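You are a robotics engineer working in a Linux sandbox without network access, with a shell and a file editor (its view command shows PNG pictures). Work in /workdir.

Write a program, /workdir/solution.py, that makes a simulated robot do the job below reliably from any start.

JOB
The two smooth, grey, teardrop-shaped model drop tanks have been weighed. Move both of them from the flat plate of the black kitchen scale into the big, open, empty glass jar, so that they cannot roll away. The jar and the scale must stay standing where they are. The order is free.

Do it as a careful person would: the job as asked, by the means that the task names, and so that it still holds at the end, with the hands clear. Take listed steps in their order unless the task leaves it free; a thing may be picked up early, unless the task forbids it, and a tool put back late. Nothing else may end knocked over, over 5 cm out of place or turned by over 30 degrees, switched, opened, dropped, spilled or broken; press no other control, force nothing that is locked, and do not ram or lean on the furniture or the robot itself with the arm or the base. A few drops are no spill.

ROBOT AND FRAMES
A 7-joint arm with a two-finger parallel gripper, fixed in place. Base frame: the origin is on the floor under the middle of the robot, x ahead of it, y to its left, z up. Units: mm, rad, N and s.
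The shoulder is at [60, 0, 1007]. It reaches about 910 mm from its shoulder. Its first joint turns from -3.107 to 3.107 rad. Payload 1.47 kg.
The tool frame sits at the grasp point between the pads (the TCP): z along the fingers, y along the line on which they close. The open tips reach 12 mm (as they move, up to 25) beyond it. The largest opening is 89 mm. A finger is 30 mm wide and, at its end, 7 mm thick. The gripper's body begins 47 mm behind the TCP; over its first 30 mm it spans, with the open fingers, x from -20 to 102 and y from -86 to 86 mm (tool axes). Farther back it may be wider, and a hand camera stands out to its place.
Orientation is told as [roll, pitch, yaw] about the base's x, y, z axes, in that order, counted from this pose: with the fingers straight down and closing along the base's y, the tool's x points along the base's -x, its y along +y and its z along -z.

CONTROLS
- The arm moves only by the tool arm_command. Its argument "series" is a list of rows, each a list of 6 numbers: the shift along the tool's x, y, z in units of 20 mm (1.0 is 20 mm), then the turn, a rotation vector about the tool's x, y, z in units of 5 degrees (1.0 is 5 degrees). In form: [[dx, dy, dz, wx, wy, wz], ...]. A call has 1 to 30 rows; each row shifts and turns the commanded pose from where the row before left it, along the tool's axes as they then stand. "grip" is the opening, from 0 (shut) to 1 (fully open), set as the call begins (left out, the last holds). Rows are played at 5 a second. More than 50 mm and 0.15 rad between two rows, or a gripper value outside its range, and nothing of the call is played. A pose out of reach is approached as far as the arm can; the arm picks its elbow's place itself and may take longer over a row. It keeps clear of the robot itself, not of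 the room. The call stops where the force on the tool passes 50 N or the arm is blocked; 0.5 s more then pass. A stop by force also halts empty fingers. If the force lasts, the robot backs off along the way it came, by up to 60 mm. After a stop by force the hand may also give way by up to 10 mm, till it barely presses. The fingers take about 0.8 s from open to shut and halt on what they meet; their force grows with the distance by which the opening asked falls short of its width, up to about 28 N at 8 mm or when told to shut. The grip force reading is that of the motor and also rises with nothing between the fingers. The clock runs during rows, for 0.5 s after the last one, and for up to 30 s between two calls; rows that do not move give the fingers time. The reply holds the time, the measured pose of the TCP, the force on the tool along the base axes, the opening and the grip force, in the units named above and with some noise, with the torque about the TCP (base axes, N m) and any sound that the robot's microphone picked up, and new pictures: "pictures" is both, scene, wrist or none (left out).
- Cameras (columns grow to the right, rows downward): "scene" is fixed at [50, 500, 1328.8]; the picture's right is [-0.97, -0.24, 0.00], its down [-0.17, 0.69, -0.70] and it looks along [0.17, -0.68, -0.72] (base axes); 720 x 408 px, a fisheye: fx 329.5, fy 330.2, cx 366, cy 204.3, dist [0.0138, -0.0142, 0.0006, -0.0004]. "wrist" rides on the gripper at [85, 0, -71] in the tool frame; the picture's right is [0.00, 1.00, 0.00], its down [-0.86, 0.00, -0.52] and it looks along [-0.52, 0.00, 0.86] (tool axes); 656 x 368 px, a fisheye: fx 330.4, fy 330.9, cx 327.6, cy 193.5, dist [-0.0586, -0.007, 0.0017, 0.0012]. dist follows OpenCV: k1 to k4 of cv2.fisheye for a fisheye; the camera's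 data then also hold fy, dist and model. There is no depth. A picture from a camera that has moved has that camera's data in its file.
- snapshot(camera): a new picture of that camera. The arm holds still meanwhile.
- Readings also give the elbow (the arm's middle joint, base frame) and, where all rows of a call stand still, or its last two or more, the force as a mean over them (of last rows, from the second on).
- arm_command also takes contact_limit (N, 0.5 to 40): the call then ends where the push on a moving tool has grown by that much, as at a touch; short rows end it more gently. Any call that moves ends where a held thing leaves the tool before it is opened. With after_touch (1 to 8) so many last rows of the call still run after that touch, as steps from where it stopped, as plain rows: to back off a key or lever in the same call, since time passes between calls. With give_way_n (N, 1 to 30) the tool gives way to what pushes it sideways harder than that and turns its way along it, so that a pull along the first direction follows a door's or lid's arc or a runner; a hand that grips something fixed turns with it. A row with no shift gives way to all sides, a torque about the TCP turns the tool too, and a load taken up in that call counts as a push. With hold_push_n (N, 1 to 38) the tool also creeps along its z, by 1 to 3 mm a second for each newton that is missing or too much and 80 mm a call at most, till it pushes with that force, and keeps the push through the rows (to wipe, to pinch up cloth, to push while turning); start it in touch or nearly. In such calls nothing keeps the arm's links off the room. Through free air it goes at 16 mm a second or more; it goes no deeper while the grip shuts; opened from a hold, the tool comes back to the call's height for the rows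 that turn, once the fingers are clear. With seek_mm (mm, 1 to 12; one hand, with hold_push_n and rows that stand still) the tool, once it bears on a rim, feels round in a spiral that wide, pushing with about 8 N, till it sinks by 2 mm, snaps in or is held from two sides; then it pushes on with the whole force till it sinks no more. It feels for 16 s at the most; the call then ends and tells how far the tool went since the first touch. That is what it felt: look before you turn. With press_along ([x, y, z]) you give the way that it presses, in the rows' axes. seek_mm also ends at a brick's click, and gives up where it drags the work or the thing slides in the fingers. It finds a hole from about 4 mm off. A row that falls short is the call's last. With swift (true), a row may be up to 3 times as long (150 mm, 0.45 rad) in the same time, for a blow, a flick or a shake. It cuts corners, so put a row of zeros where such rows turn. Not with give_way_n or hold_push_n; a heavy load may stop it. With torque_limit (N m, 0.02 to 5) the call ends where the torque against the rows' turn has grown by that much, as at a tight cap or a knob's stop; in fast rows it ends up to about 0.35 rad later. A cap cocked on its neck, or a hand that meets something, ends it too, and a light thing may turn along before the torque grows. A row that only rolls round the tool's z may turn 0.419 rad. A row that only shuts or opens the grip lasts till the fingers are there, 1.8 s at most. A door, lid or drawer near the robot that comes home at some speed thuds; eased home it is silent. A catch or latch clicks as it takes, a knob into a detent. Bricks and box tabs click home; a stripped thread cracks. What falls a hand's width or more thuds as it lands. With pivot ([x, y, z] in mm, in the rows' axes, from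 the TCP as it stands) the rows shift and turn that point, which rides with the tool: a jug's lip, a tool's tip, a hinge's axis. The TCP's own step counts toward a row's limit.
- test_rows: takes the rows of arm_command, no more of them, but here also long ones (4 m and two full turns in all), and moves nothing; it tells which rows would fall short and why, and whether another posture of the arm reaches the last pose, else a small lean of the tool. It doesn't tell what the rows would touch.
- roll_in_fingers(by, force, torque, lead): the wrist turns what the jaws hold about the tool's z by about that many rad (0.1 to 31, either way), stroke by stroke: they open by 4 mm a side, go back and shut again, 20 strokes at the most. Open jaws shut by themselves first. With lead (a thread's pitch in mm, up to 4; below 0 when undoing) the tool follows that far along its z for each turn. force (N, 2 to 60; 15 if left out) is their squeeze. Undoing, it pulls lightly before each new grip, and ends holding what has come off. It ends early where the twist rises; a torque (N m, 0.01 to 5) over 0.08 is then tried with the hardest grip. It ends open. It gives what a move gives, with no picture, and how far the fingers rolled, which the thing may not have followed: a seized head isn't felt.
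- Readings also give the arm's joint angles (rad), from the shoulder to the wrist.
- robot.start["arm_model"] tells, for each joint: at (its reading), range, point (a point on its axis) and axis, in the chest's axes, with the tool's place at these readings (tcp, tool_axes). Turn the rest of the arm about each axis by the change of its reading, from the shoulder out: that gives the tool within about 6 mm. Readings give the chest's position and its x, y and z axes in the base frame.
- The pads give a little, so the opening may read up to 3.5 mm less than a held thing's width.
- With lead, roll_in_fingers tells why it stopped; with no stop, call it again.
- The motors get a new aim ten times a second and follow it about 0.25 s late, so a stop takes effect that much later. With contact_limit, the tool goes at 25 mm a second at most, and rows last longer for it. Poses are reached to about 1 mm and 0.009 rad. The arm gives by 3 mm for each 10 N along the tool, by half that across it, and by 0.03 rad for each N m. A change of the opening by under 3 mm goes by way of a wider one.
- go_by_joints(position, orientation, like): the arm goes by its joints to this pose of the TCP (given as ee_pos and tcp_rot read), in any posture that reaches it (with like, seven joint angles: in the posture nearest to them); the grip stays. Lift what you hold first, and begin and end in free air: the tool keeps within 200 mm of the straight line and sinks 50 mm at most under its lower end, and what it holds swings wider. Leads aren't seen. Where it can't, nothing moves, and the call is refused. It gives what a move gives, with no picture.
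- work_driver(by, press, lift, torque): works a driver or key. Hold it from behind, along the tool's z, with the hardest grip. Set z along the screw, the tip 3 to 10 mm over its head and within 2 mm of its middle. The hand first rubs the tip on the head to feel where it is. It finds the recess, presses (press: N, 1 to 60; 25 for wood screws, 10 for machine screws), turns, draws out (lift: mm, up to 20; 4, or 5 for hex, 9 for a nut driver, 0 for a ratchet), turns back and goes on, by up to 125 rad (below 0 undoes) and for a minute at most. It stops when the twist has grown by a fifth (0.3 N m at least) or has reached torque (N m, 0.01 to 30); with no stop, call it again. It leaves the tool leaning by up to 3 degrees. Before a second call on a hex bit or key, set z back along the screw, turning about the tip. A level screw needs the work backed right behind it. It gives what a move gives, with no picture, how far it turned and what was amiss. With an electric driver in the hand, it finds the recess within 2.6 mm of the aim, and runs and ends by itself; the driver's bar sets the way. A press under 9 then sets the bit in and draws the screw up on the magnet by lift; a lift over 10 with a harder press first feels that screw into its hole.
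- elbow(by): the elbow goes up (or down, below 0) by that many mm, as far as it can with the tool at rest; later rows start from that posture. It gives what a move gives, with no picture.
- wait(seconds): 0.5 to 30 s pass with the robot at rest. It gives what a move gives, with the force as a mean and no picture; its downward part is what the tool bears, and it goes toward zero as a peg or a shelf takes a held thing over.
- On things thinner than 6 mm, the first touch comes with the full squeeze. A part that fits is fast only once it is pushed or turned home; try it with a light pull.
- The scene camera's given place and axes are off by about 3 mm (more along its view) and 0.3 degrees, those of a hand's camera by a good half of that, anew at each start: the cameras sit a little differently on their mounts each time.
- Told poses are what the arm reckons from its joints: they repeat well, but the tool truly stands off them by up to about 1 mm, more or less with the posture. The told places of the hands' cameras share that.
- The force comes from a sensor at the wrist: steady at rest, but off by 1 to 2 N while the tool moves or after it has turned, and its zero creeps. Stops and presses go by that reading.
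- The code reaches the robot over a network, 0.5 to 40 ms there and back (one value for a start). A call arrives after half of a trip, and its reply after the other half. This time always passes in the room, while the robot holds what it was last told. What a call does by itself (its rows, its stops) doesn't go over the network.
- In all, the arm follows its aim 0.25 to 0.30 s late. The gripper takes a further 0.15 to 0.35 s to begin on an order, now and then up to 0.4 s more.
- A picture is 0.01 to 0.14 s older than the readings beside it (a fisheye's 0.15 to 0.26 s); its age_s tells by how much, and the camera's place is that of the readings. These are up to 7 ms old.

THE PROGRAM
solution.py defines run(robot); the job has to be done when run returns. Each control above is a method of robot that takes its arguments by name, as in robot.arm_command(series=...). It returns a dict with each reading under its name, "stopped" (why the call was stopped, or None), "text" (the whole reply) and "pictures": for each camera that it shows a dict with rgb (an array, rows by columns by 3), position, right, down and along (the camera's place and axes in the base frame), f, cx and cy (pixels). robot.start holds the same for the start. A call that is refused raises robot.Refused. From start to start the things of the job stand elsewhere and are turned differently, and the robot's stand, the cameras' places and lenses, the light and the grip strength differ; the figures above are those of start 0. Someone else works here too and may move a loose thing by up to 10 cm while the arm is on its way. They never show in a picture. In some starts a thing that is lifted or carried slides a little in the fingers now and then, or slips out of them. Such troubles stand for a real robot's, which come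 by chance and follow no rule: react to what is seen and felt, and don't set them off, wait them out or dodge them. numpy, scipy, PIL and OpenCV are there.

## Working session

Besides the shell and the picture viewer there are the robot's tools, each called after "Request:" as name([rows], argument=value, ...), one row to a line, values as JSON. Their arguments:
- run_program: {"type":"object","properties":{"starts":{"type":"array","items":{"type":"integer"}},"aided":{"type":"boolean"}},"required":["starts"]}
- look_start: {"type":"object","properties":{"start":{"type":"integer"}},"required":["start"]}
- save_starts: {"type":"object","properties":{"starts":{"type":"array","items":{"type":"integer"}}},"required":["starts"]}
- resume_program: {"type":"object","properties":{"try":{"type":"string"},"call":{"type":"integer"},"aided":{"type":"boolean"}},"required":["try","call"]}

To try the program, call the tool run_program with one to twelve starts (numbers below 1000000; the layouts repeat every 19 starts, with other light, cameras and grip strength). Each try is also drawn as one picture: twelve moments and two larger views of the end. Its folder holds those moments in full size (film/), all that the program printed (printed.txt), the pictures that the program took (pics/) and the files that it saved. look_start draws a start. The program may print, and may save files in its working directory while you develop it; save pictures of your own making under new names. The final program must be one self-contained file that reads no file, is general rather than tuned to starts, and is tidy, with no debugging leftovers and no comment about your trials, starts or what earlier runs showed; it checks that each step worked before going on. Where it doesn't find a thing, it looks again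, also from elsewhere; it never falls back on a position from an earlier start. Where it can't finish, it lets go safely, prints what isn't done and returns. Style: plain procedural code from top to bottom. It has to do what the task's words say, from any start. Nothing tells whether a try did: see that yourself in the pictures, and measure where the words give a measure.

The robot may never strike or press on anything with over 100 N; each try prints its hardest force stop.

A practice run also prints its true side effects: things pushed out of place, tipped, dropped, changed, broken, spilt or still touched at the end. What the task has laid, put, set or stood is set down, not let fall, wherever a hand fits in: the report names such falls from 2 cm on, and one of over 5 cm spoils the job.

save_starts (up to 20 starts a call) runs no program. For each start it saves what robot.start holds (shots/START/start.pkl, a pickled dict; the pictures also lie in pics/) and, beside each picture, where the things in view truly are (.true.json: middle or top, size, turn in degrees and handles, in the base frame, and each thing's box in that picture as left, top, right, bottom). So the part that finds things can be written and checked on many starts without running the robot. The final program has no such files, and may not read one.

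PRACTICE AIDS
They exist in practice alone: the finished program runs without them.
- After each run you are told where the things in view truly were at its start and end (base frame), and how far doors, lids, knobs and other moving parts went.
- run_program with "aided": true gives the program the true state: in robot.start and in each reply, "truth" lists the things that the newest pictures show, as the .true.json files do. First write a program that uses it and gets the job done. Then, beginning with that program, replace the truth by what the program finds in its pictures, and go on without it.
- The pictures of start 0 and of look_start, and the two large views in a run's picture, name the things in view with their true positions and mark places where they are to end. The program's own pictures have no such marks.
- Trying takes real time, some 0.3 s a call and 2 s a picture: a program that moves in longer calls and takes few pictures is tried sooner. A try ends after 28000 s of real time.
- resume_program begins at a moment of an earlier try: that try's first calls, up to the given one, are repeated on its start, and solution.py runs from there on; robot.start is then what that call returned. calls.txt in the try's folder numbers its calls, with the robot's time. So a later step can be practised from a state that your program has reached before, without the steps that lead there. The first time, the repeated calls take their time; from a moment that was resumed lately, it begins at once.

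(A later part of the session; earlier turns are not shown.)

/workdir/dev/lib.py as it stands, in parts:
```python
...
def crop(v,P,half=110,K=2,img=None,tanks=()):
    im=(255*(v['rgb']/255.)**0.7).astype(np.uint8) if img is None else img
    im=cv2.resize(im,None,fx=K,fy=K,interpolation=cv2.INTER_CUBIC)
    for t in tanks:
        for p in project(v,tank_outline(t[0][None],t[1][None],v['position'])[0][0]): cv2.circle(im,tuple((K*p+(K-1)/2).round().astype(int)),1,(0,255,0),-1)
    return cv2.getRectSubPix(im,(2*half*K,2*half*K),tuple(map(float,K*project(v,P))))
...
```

```bash
cd /workdir; ls runs/018_start1006/pics | grep png | tr '\n' ' '; cut -c1-170 runs/018_start1006/calls.txt | sed -n '20,36p'
```

```text
000_scene.png 000_wrist.png 004_wrist.png 006_wrist.png 009_wrist.png 013_wrist.png 015_wrist.png 020_wrist.png 031_wrist.png 035_wrist.png 038_wrist.png 042_wrist.png 045_wrist.png 047_wrist.png 053_wrist.png 055_wrist.png 060_wrist.png 062_wrist.png 067_wrist.png 083_wrist.png 086_wrist.png 091_wrist.png 102_wrist.png 104_wrist.png 107_wrist.png 111_wrist.png 114_wrist.png 118_wrist.png 120_wrist.png 20 38.3 s arm_command
21 40.3 s arm_command
22 45.4 s arm_command
23 47.6 s arm_command
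24 48.4 s arm_command
25 50.5 s arm_command
26 53.7 s arm_command
27 54.5 s arm_command
28 56.4 s arm_command
29 57.2 s arm_command
30 62.5 s arm_command
31 64.6 s arm_command
32 65.4 s arm_command
33 68.1 s arm_command
34 68.8 s arm_command
35 71.5 s arm_command
36 72.2 s arm_command
```

```bash
cd /workdir && wc -l solution.py && python3 -c "import ast;ast.parse(open('solution.py').read());print('ok')" && grep -nE "open\(|truth|DEBUG|imwrite|\.save\(" solution.py; ls -d runs/018_* runs/019_*; ls runs/019_start314159 runs/019_start314159/film; for d in runs/018_* runs/019_*; do echo "== $d"; cat $d/printed.txt; done
```

```text
1044 solution.py
ok
runs/018_start1000
runs/018_start1001
runs/018_start1002
runs/018_start1003
runs/018_start1004
runs/018_start1005
runs/018_start1006
runs/018_start1007
runs/018_start1008
runs/018_start1009
runs/018_start1010
runs/018_start1011
runs/019_start1012
runs/019_start1013
runs/019_start1014
runs/019_start1015
runs/019_start1016
runs/019_start1017
runs/019_start1018
runs/019_start271828
runs/019_start314159
runs/019_start54321
runs/019_start777777
runs/019_start900001
runs/019_start314159:
calls.txt
film
film.png
pics
printed.txt
solution.py

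runs/019_start314159/film:
00_0s.png
01_12s.png
02_27s.png
03_38s.png
04_49s.png
05_61s.png
06_74s.png
07_87s.png
08_103s.png
09_116s.png
10_130s.png
11_138s.png
== runs/018_start1000
Both tanks stand in the jar.
== runs/018_start1001
Both tanks stand in the jar.
== runs/018_start1002
Both tanks stand in the jar.
== runs/018_start1003
Both tanks stand in the jar.
== runs/018_start1004
Both tanks stand in the jar.
== runs/018_start1005
Both tanks stand in the jar.
== runs/018_start1006
The jar isn't seen where it was; looking again.
Both tanks stand in the jar.
== runs/018_start1007
Both tanks stand in the jar.
== runs/018_start1008
Both tanks stand in the jar.
== runs/018_start1009
Both tanks stand in the jar.
== runs/018_start1010
Both tanks stand in the jar.
== runs/018_start1011
Both tanks stand in the jar.
== runs/019_start1012
Both tanks stand in the jar.
== runs/019_start1013
Both tanks stand in the jar.
== runs/019_start1014
Both tanks stand in the jar.
== runs/019_start1015
Both tanks stand in the jar.
== runs/019_start1016
Both tanks stand in the jar.
== runs/019_start1017
Both tanks stand in the jar.
== runs/019_start1018
Both tanks stand in the jar.
== runs/019_start271828
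Both tanks stand in the jar.
== runs/019_start314159
Both tanks stand in the jar.
== runs/019_start54321
Both tanks stand in the jar.
== runs/019_start777777
Both tanks stand in the jar.
== runs/019_start900001
Both tanks stand in the jar.
```

View /workdir/runs/019_start314159/film.png

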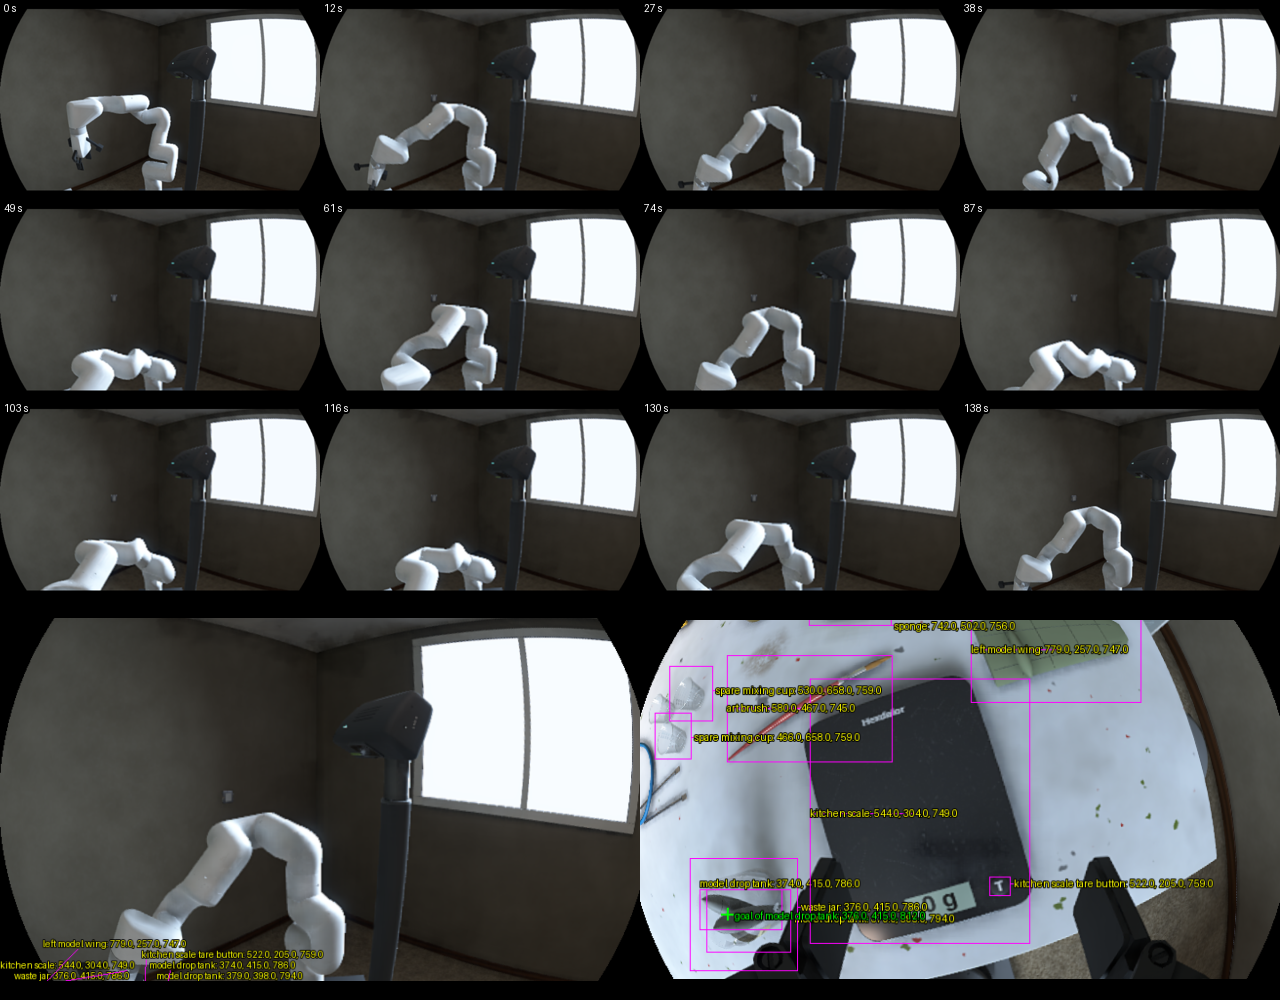

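```bash
cd /workdir && python3 -c "
import glob
from PIL import Image, ImageDraw
ds=sorted(glob.glob('runs/018_*')+glob.glob('runs/019_*'))
for k in range(2):
    M=Image.new('RGB',(640*3,360*4))
    for i,d in enumerate(ds[12*k:12*k+12]):
        im=Image.open(d+'/film.png').convert('RGB'); w,h=im.size
        c=im.crop((640,h-380,1280,h-20)); ImageDraw.Draw(c).text((4,4),d,fill=(255,0,0))
        M.paste(c,(640*(i%3),360*(i//3)))
    M.save(f'/tmp/ends{k}.png')
"; for d in runs/018_* runs/019_*; do cmp -s $d/solution.py solution.py || echo differs $d; done
```

```text
(no output)
```

View /tmp/ends0.png

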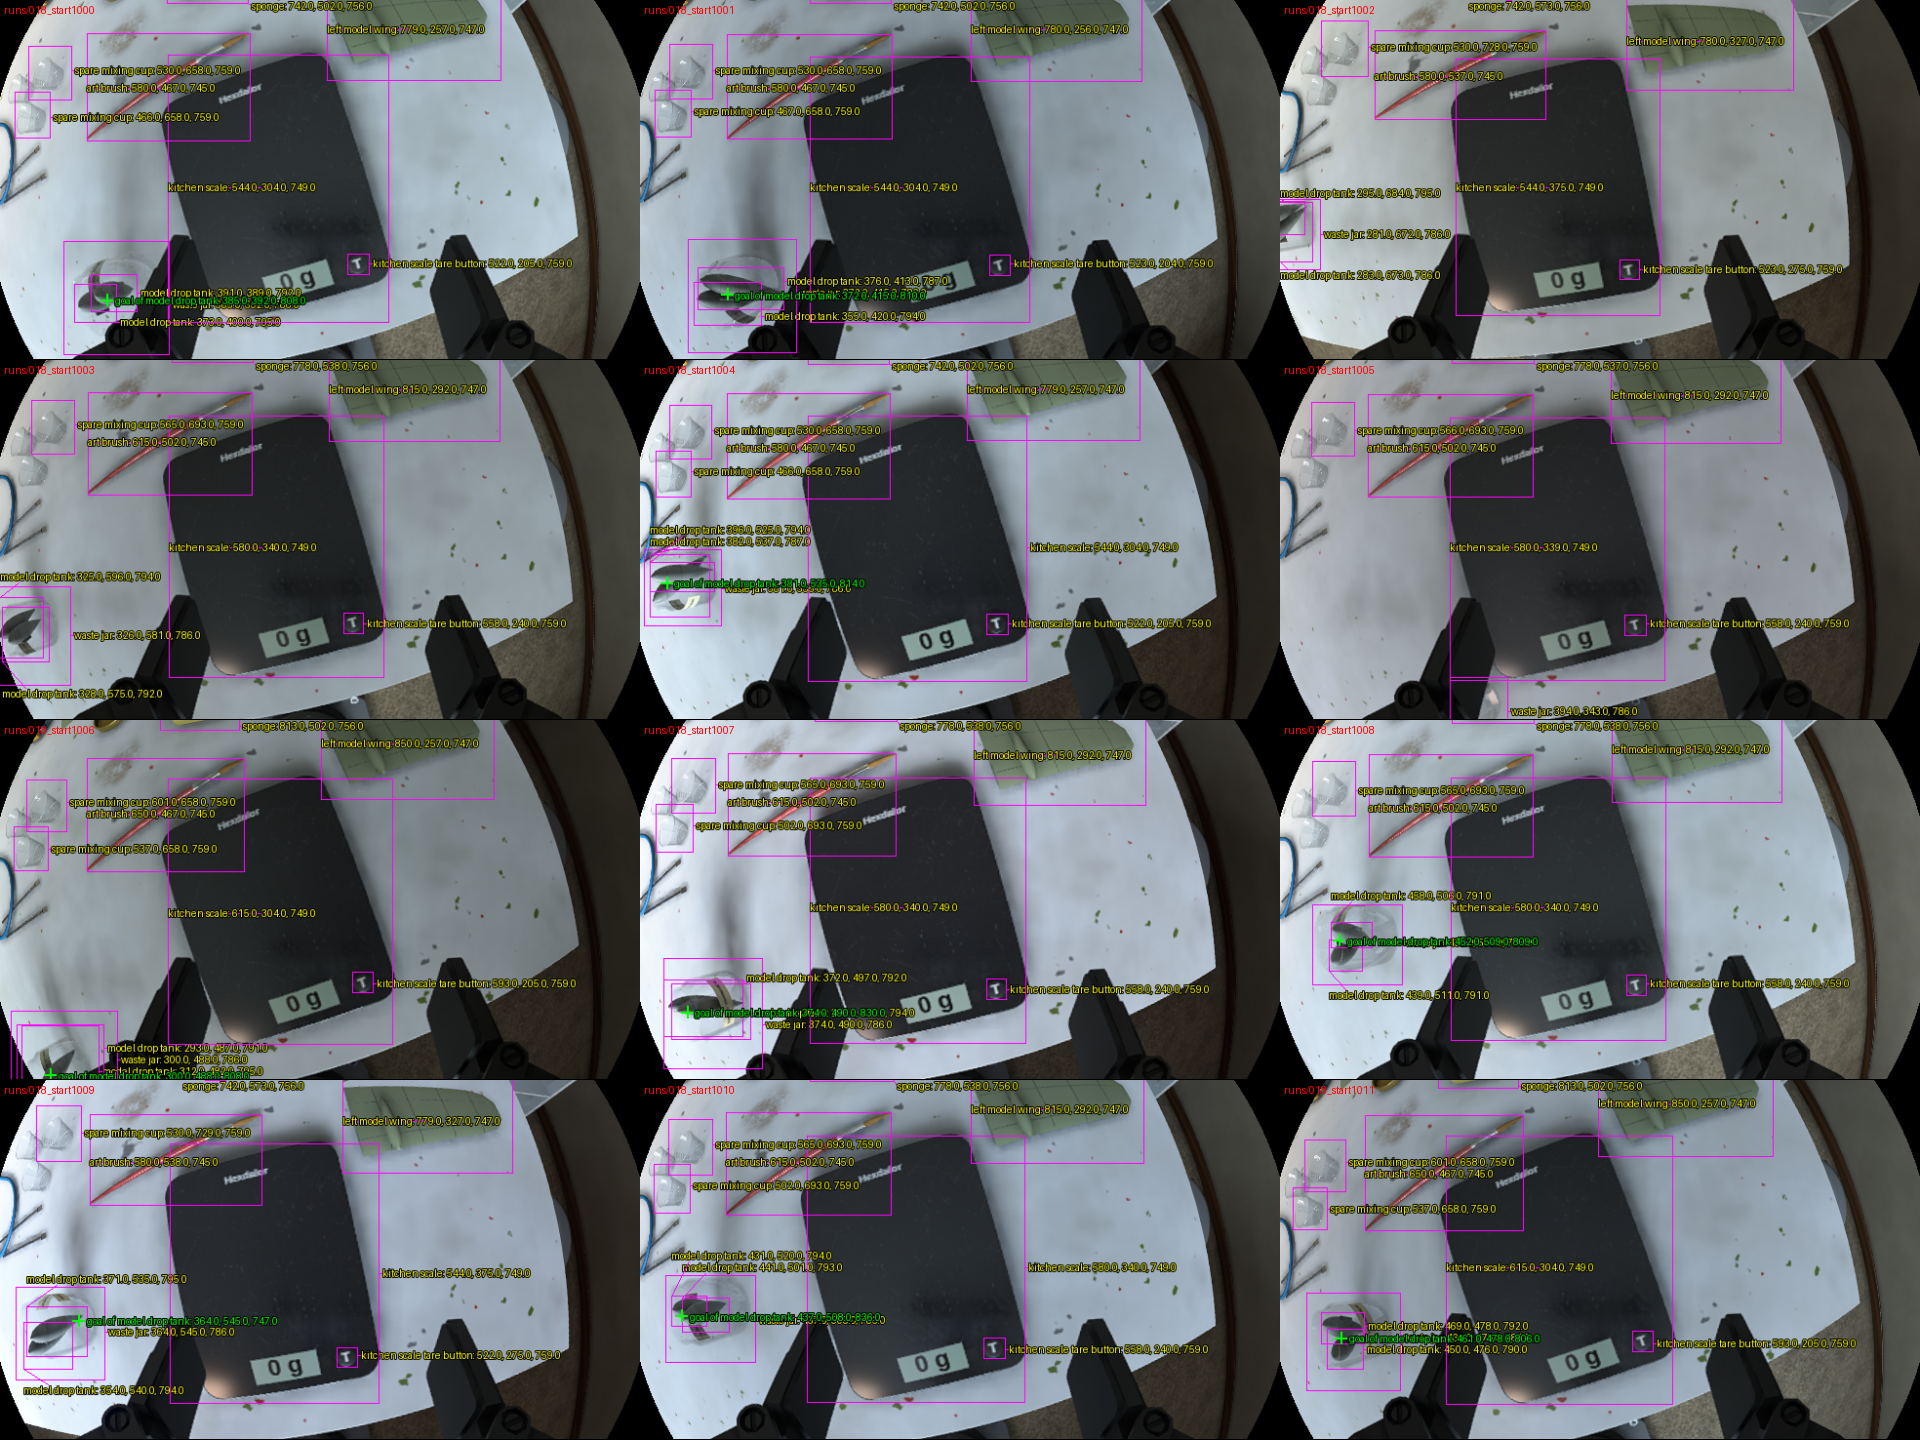

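View /tmp/ends1.png

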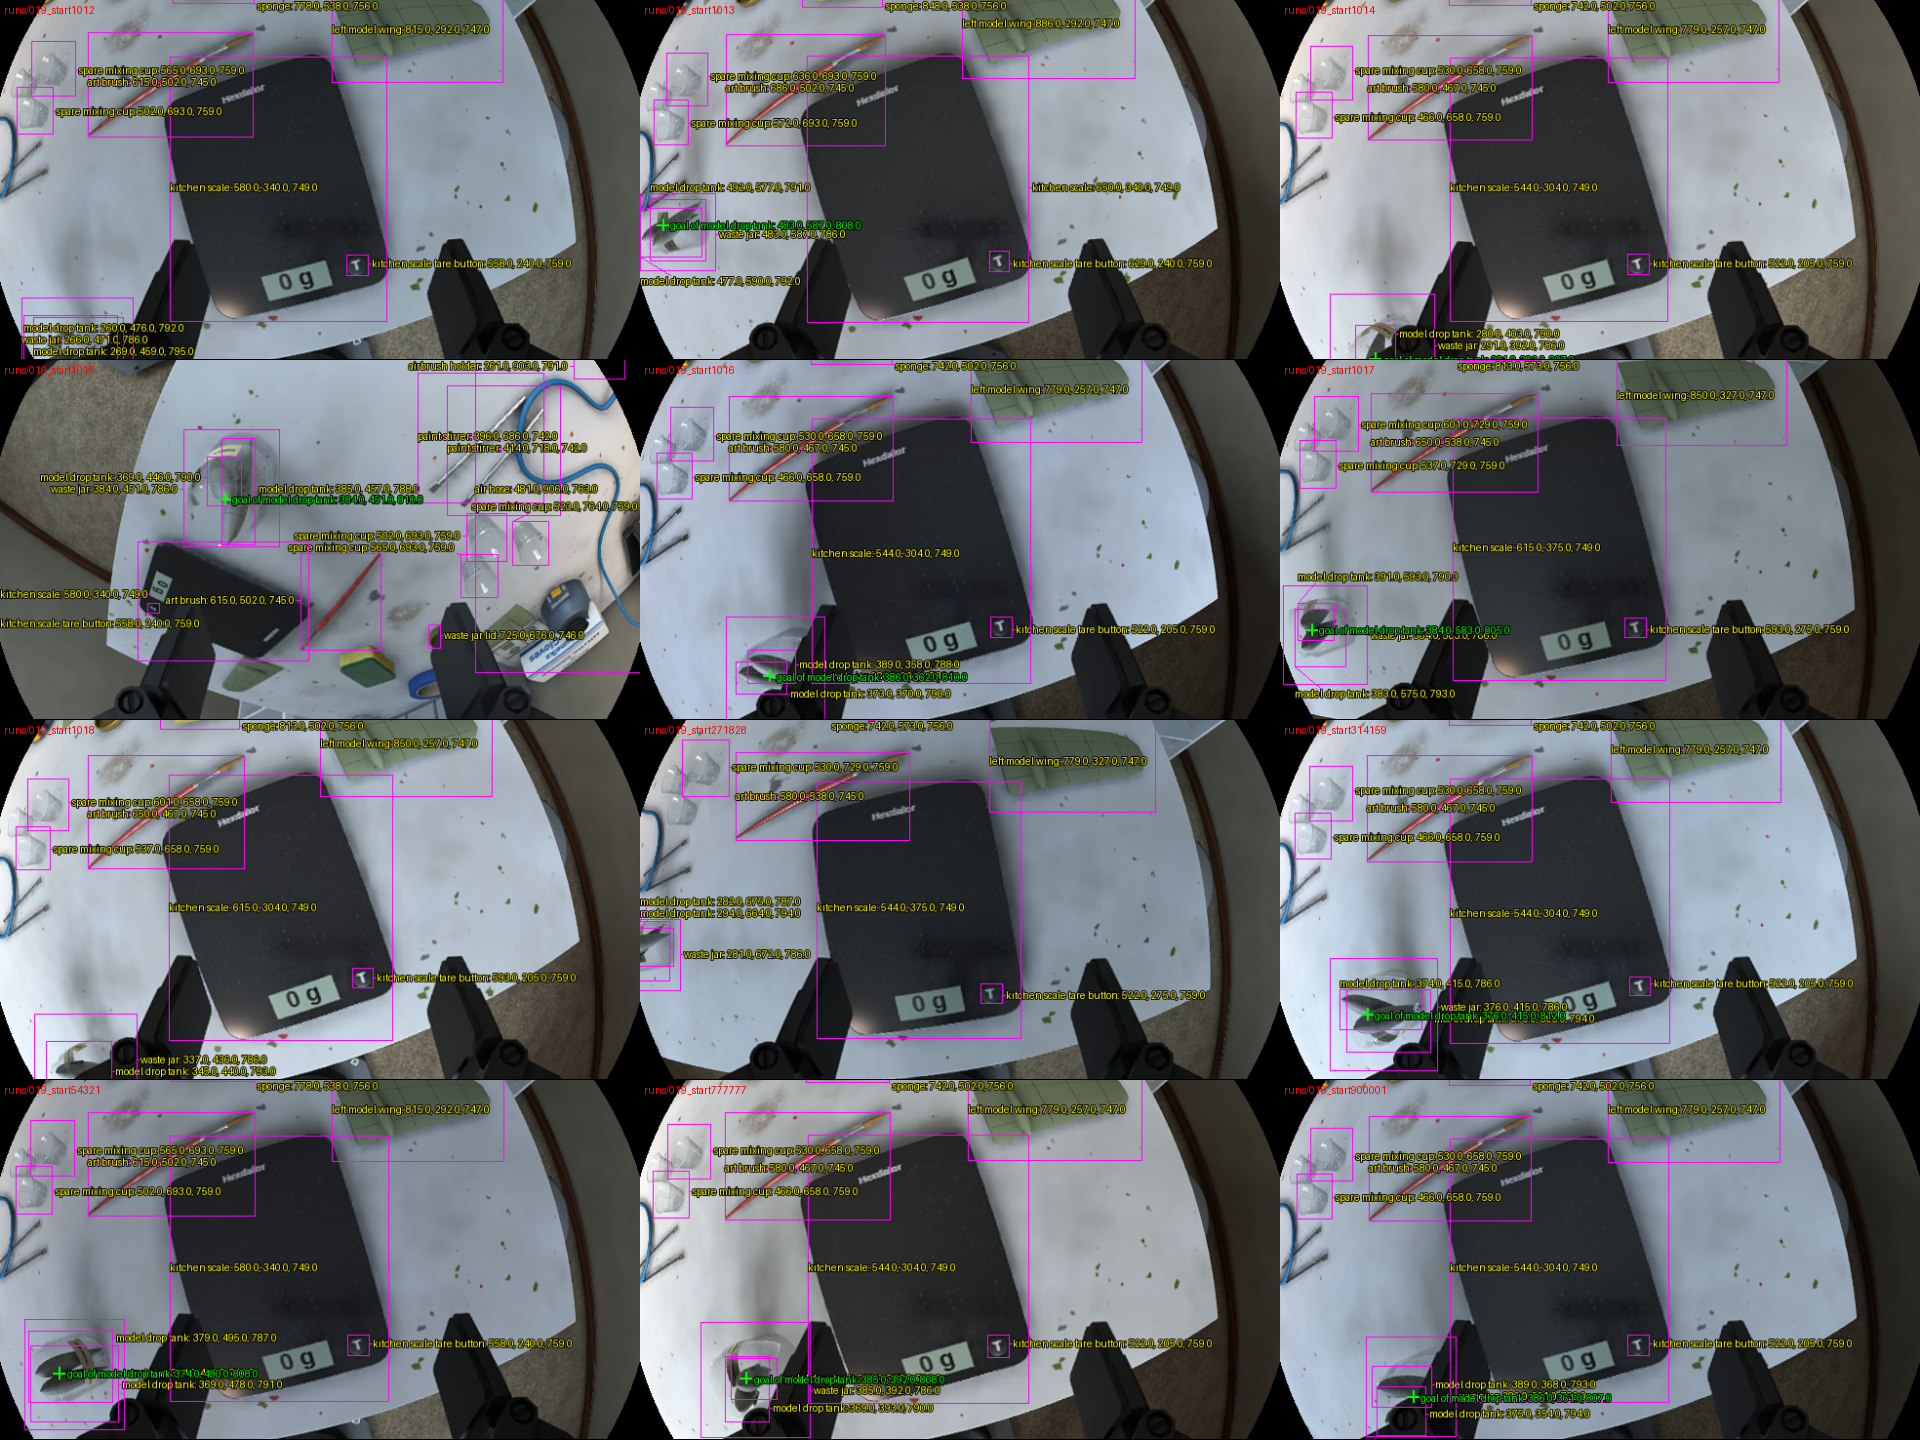

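```bash
cd /workdir && python3 -c "
import glob
from PIL import Image, ImageDraw
ds=['runs/018_start1005','runs/019_start1014','runs/019_start1018']
M=Image.new('RGB',(656*3,368*3))
for r,d in enumerate(ds):
    ps=sorted(glob.glob(d+'/pics/*wrist.png'))[-3:]
    for i,p in enumerate(ps):
        c=Image.open(p).convert('RGB'); ImageDraw.Draw(c).text((4,4),p,fill=(255,0,0)); M.paste(c,(656*i,368*r))
M.save('/tmp/ends2.png')
"
```

```text
(no output)
```

View /tmp/ends2.png

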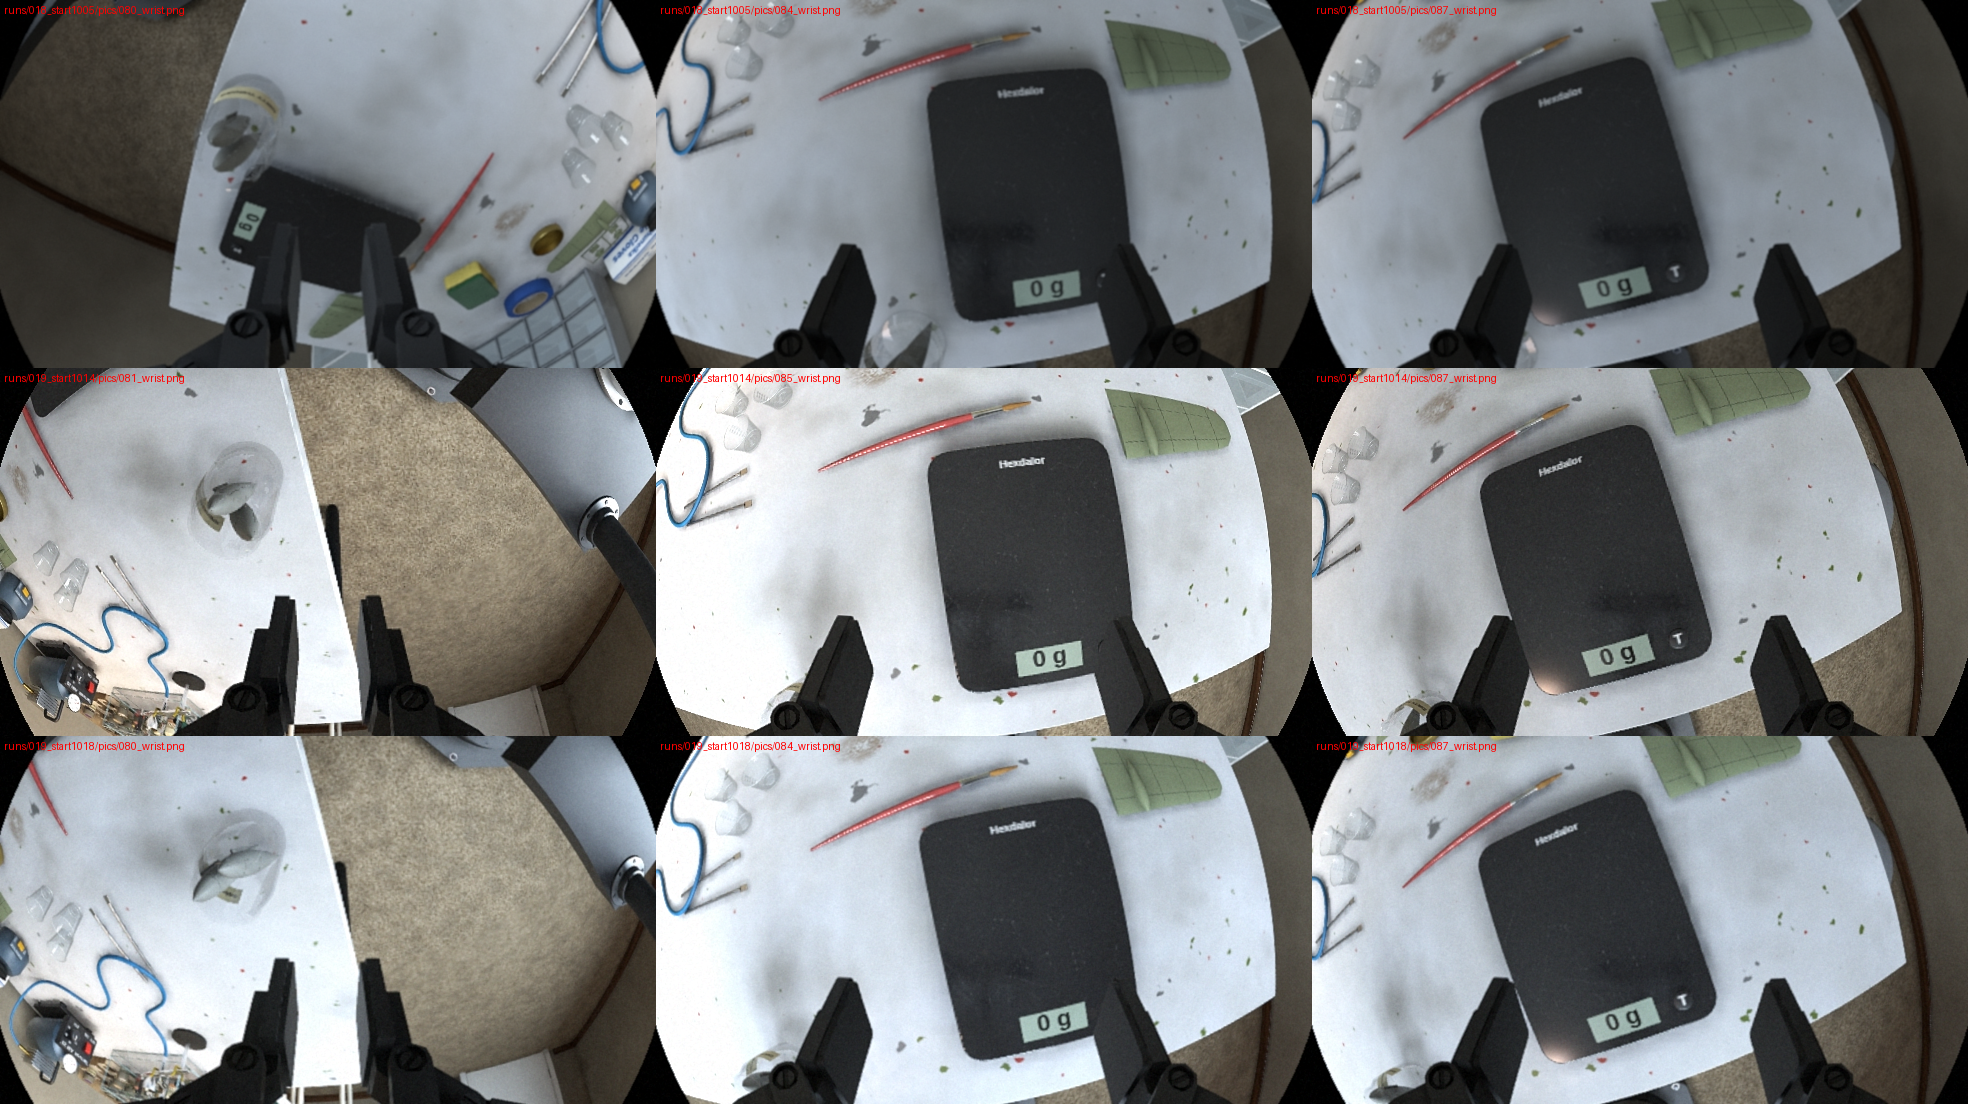

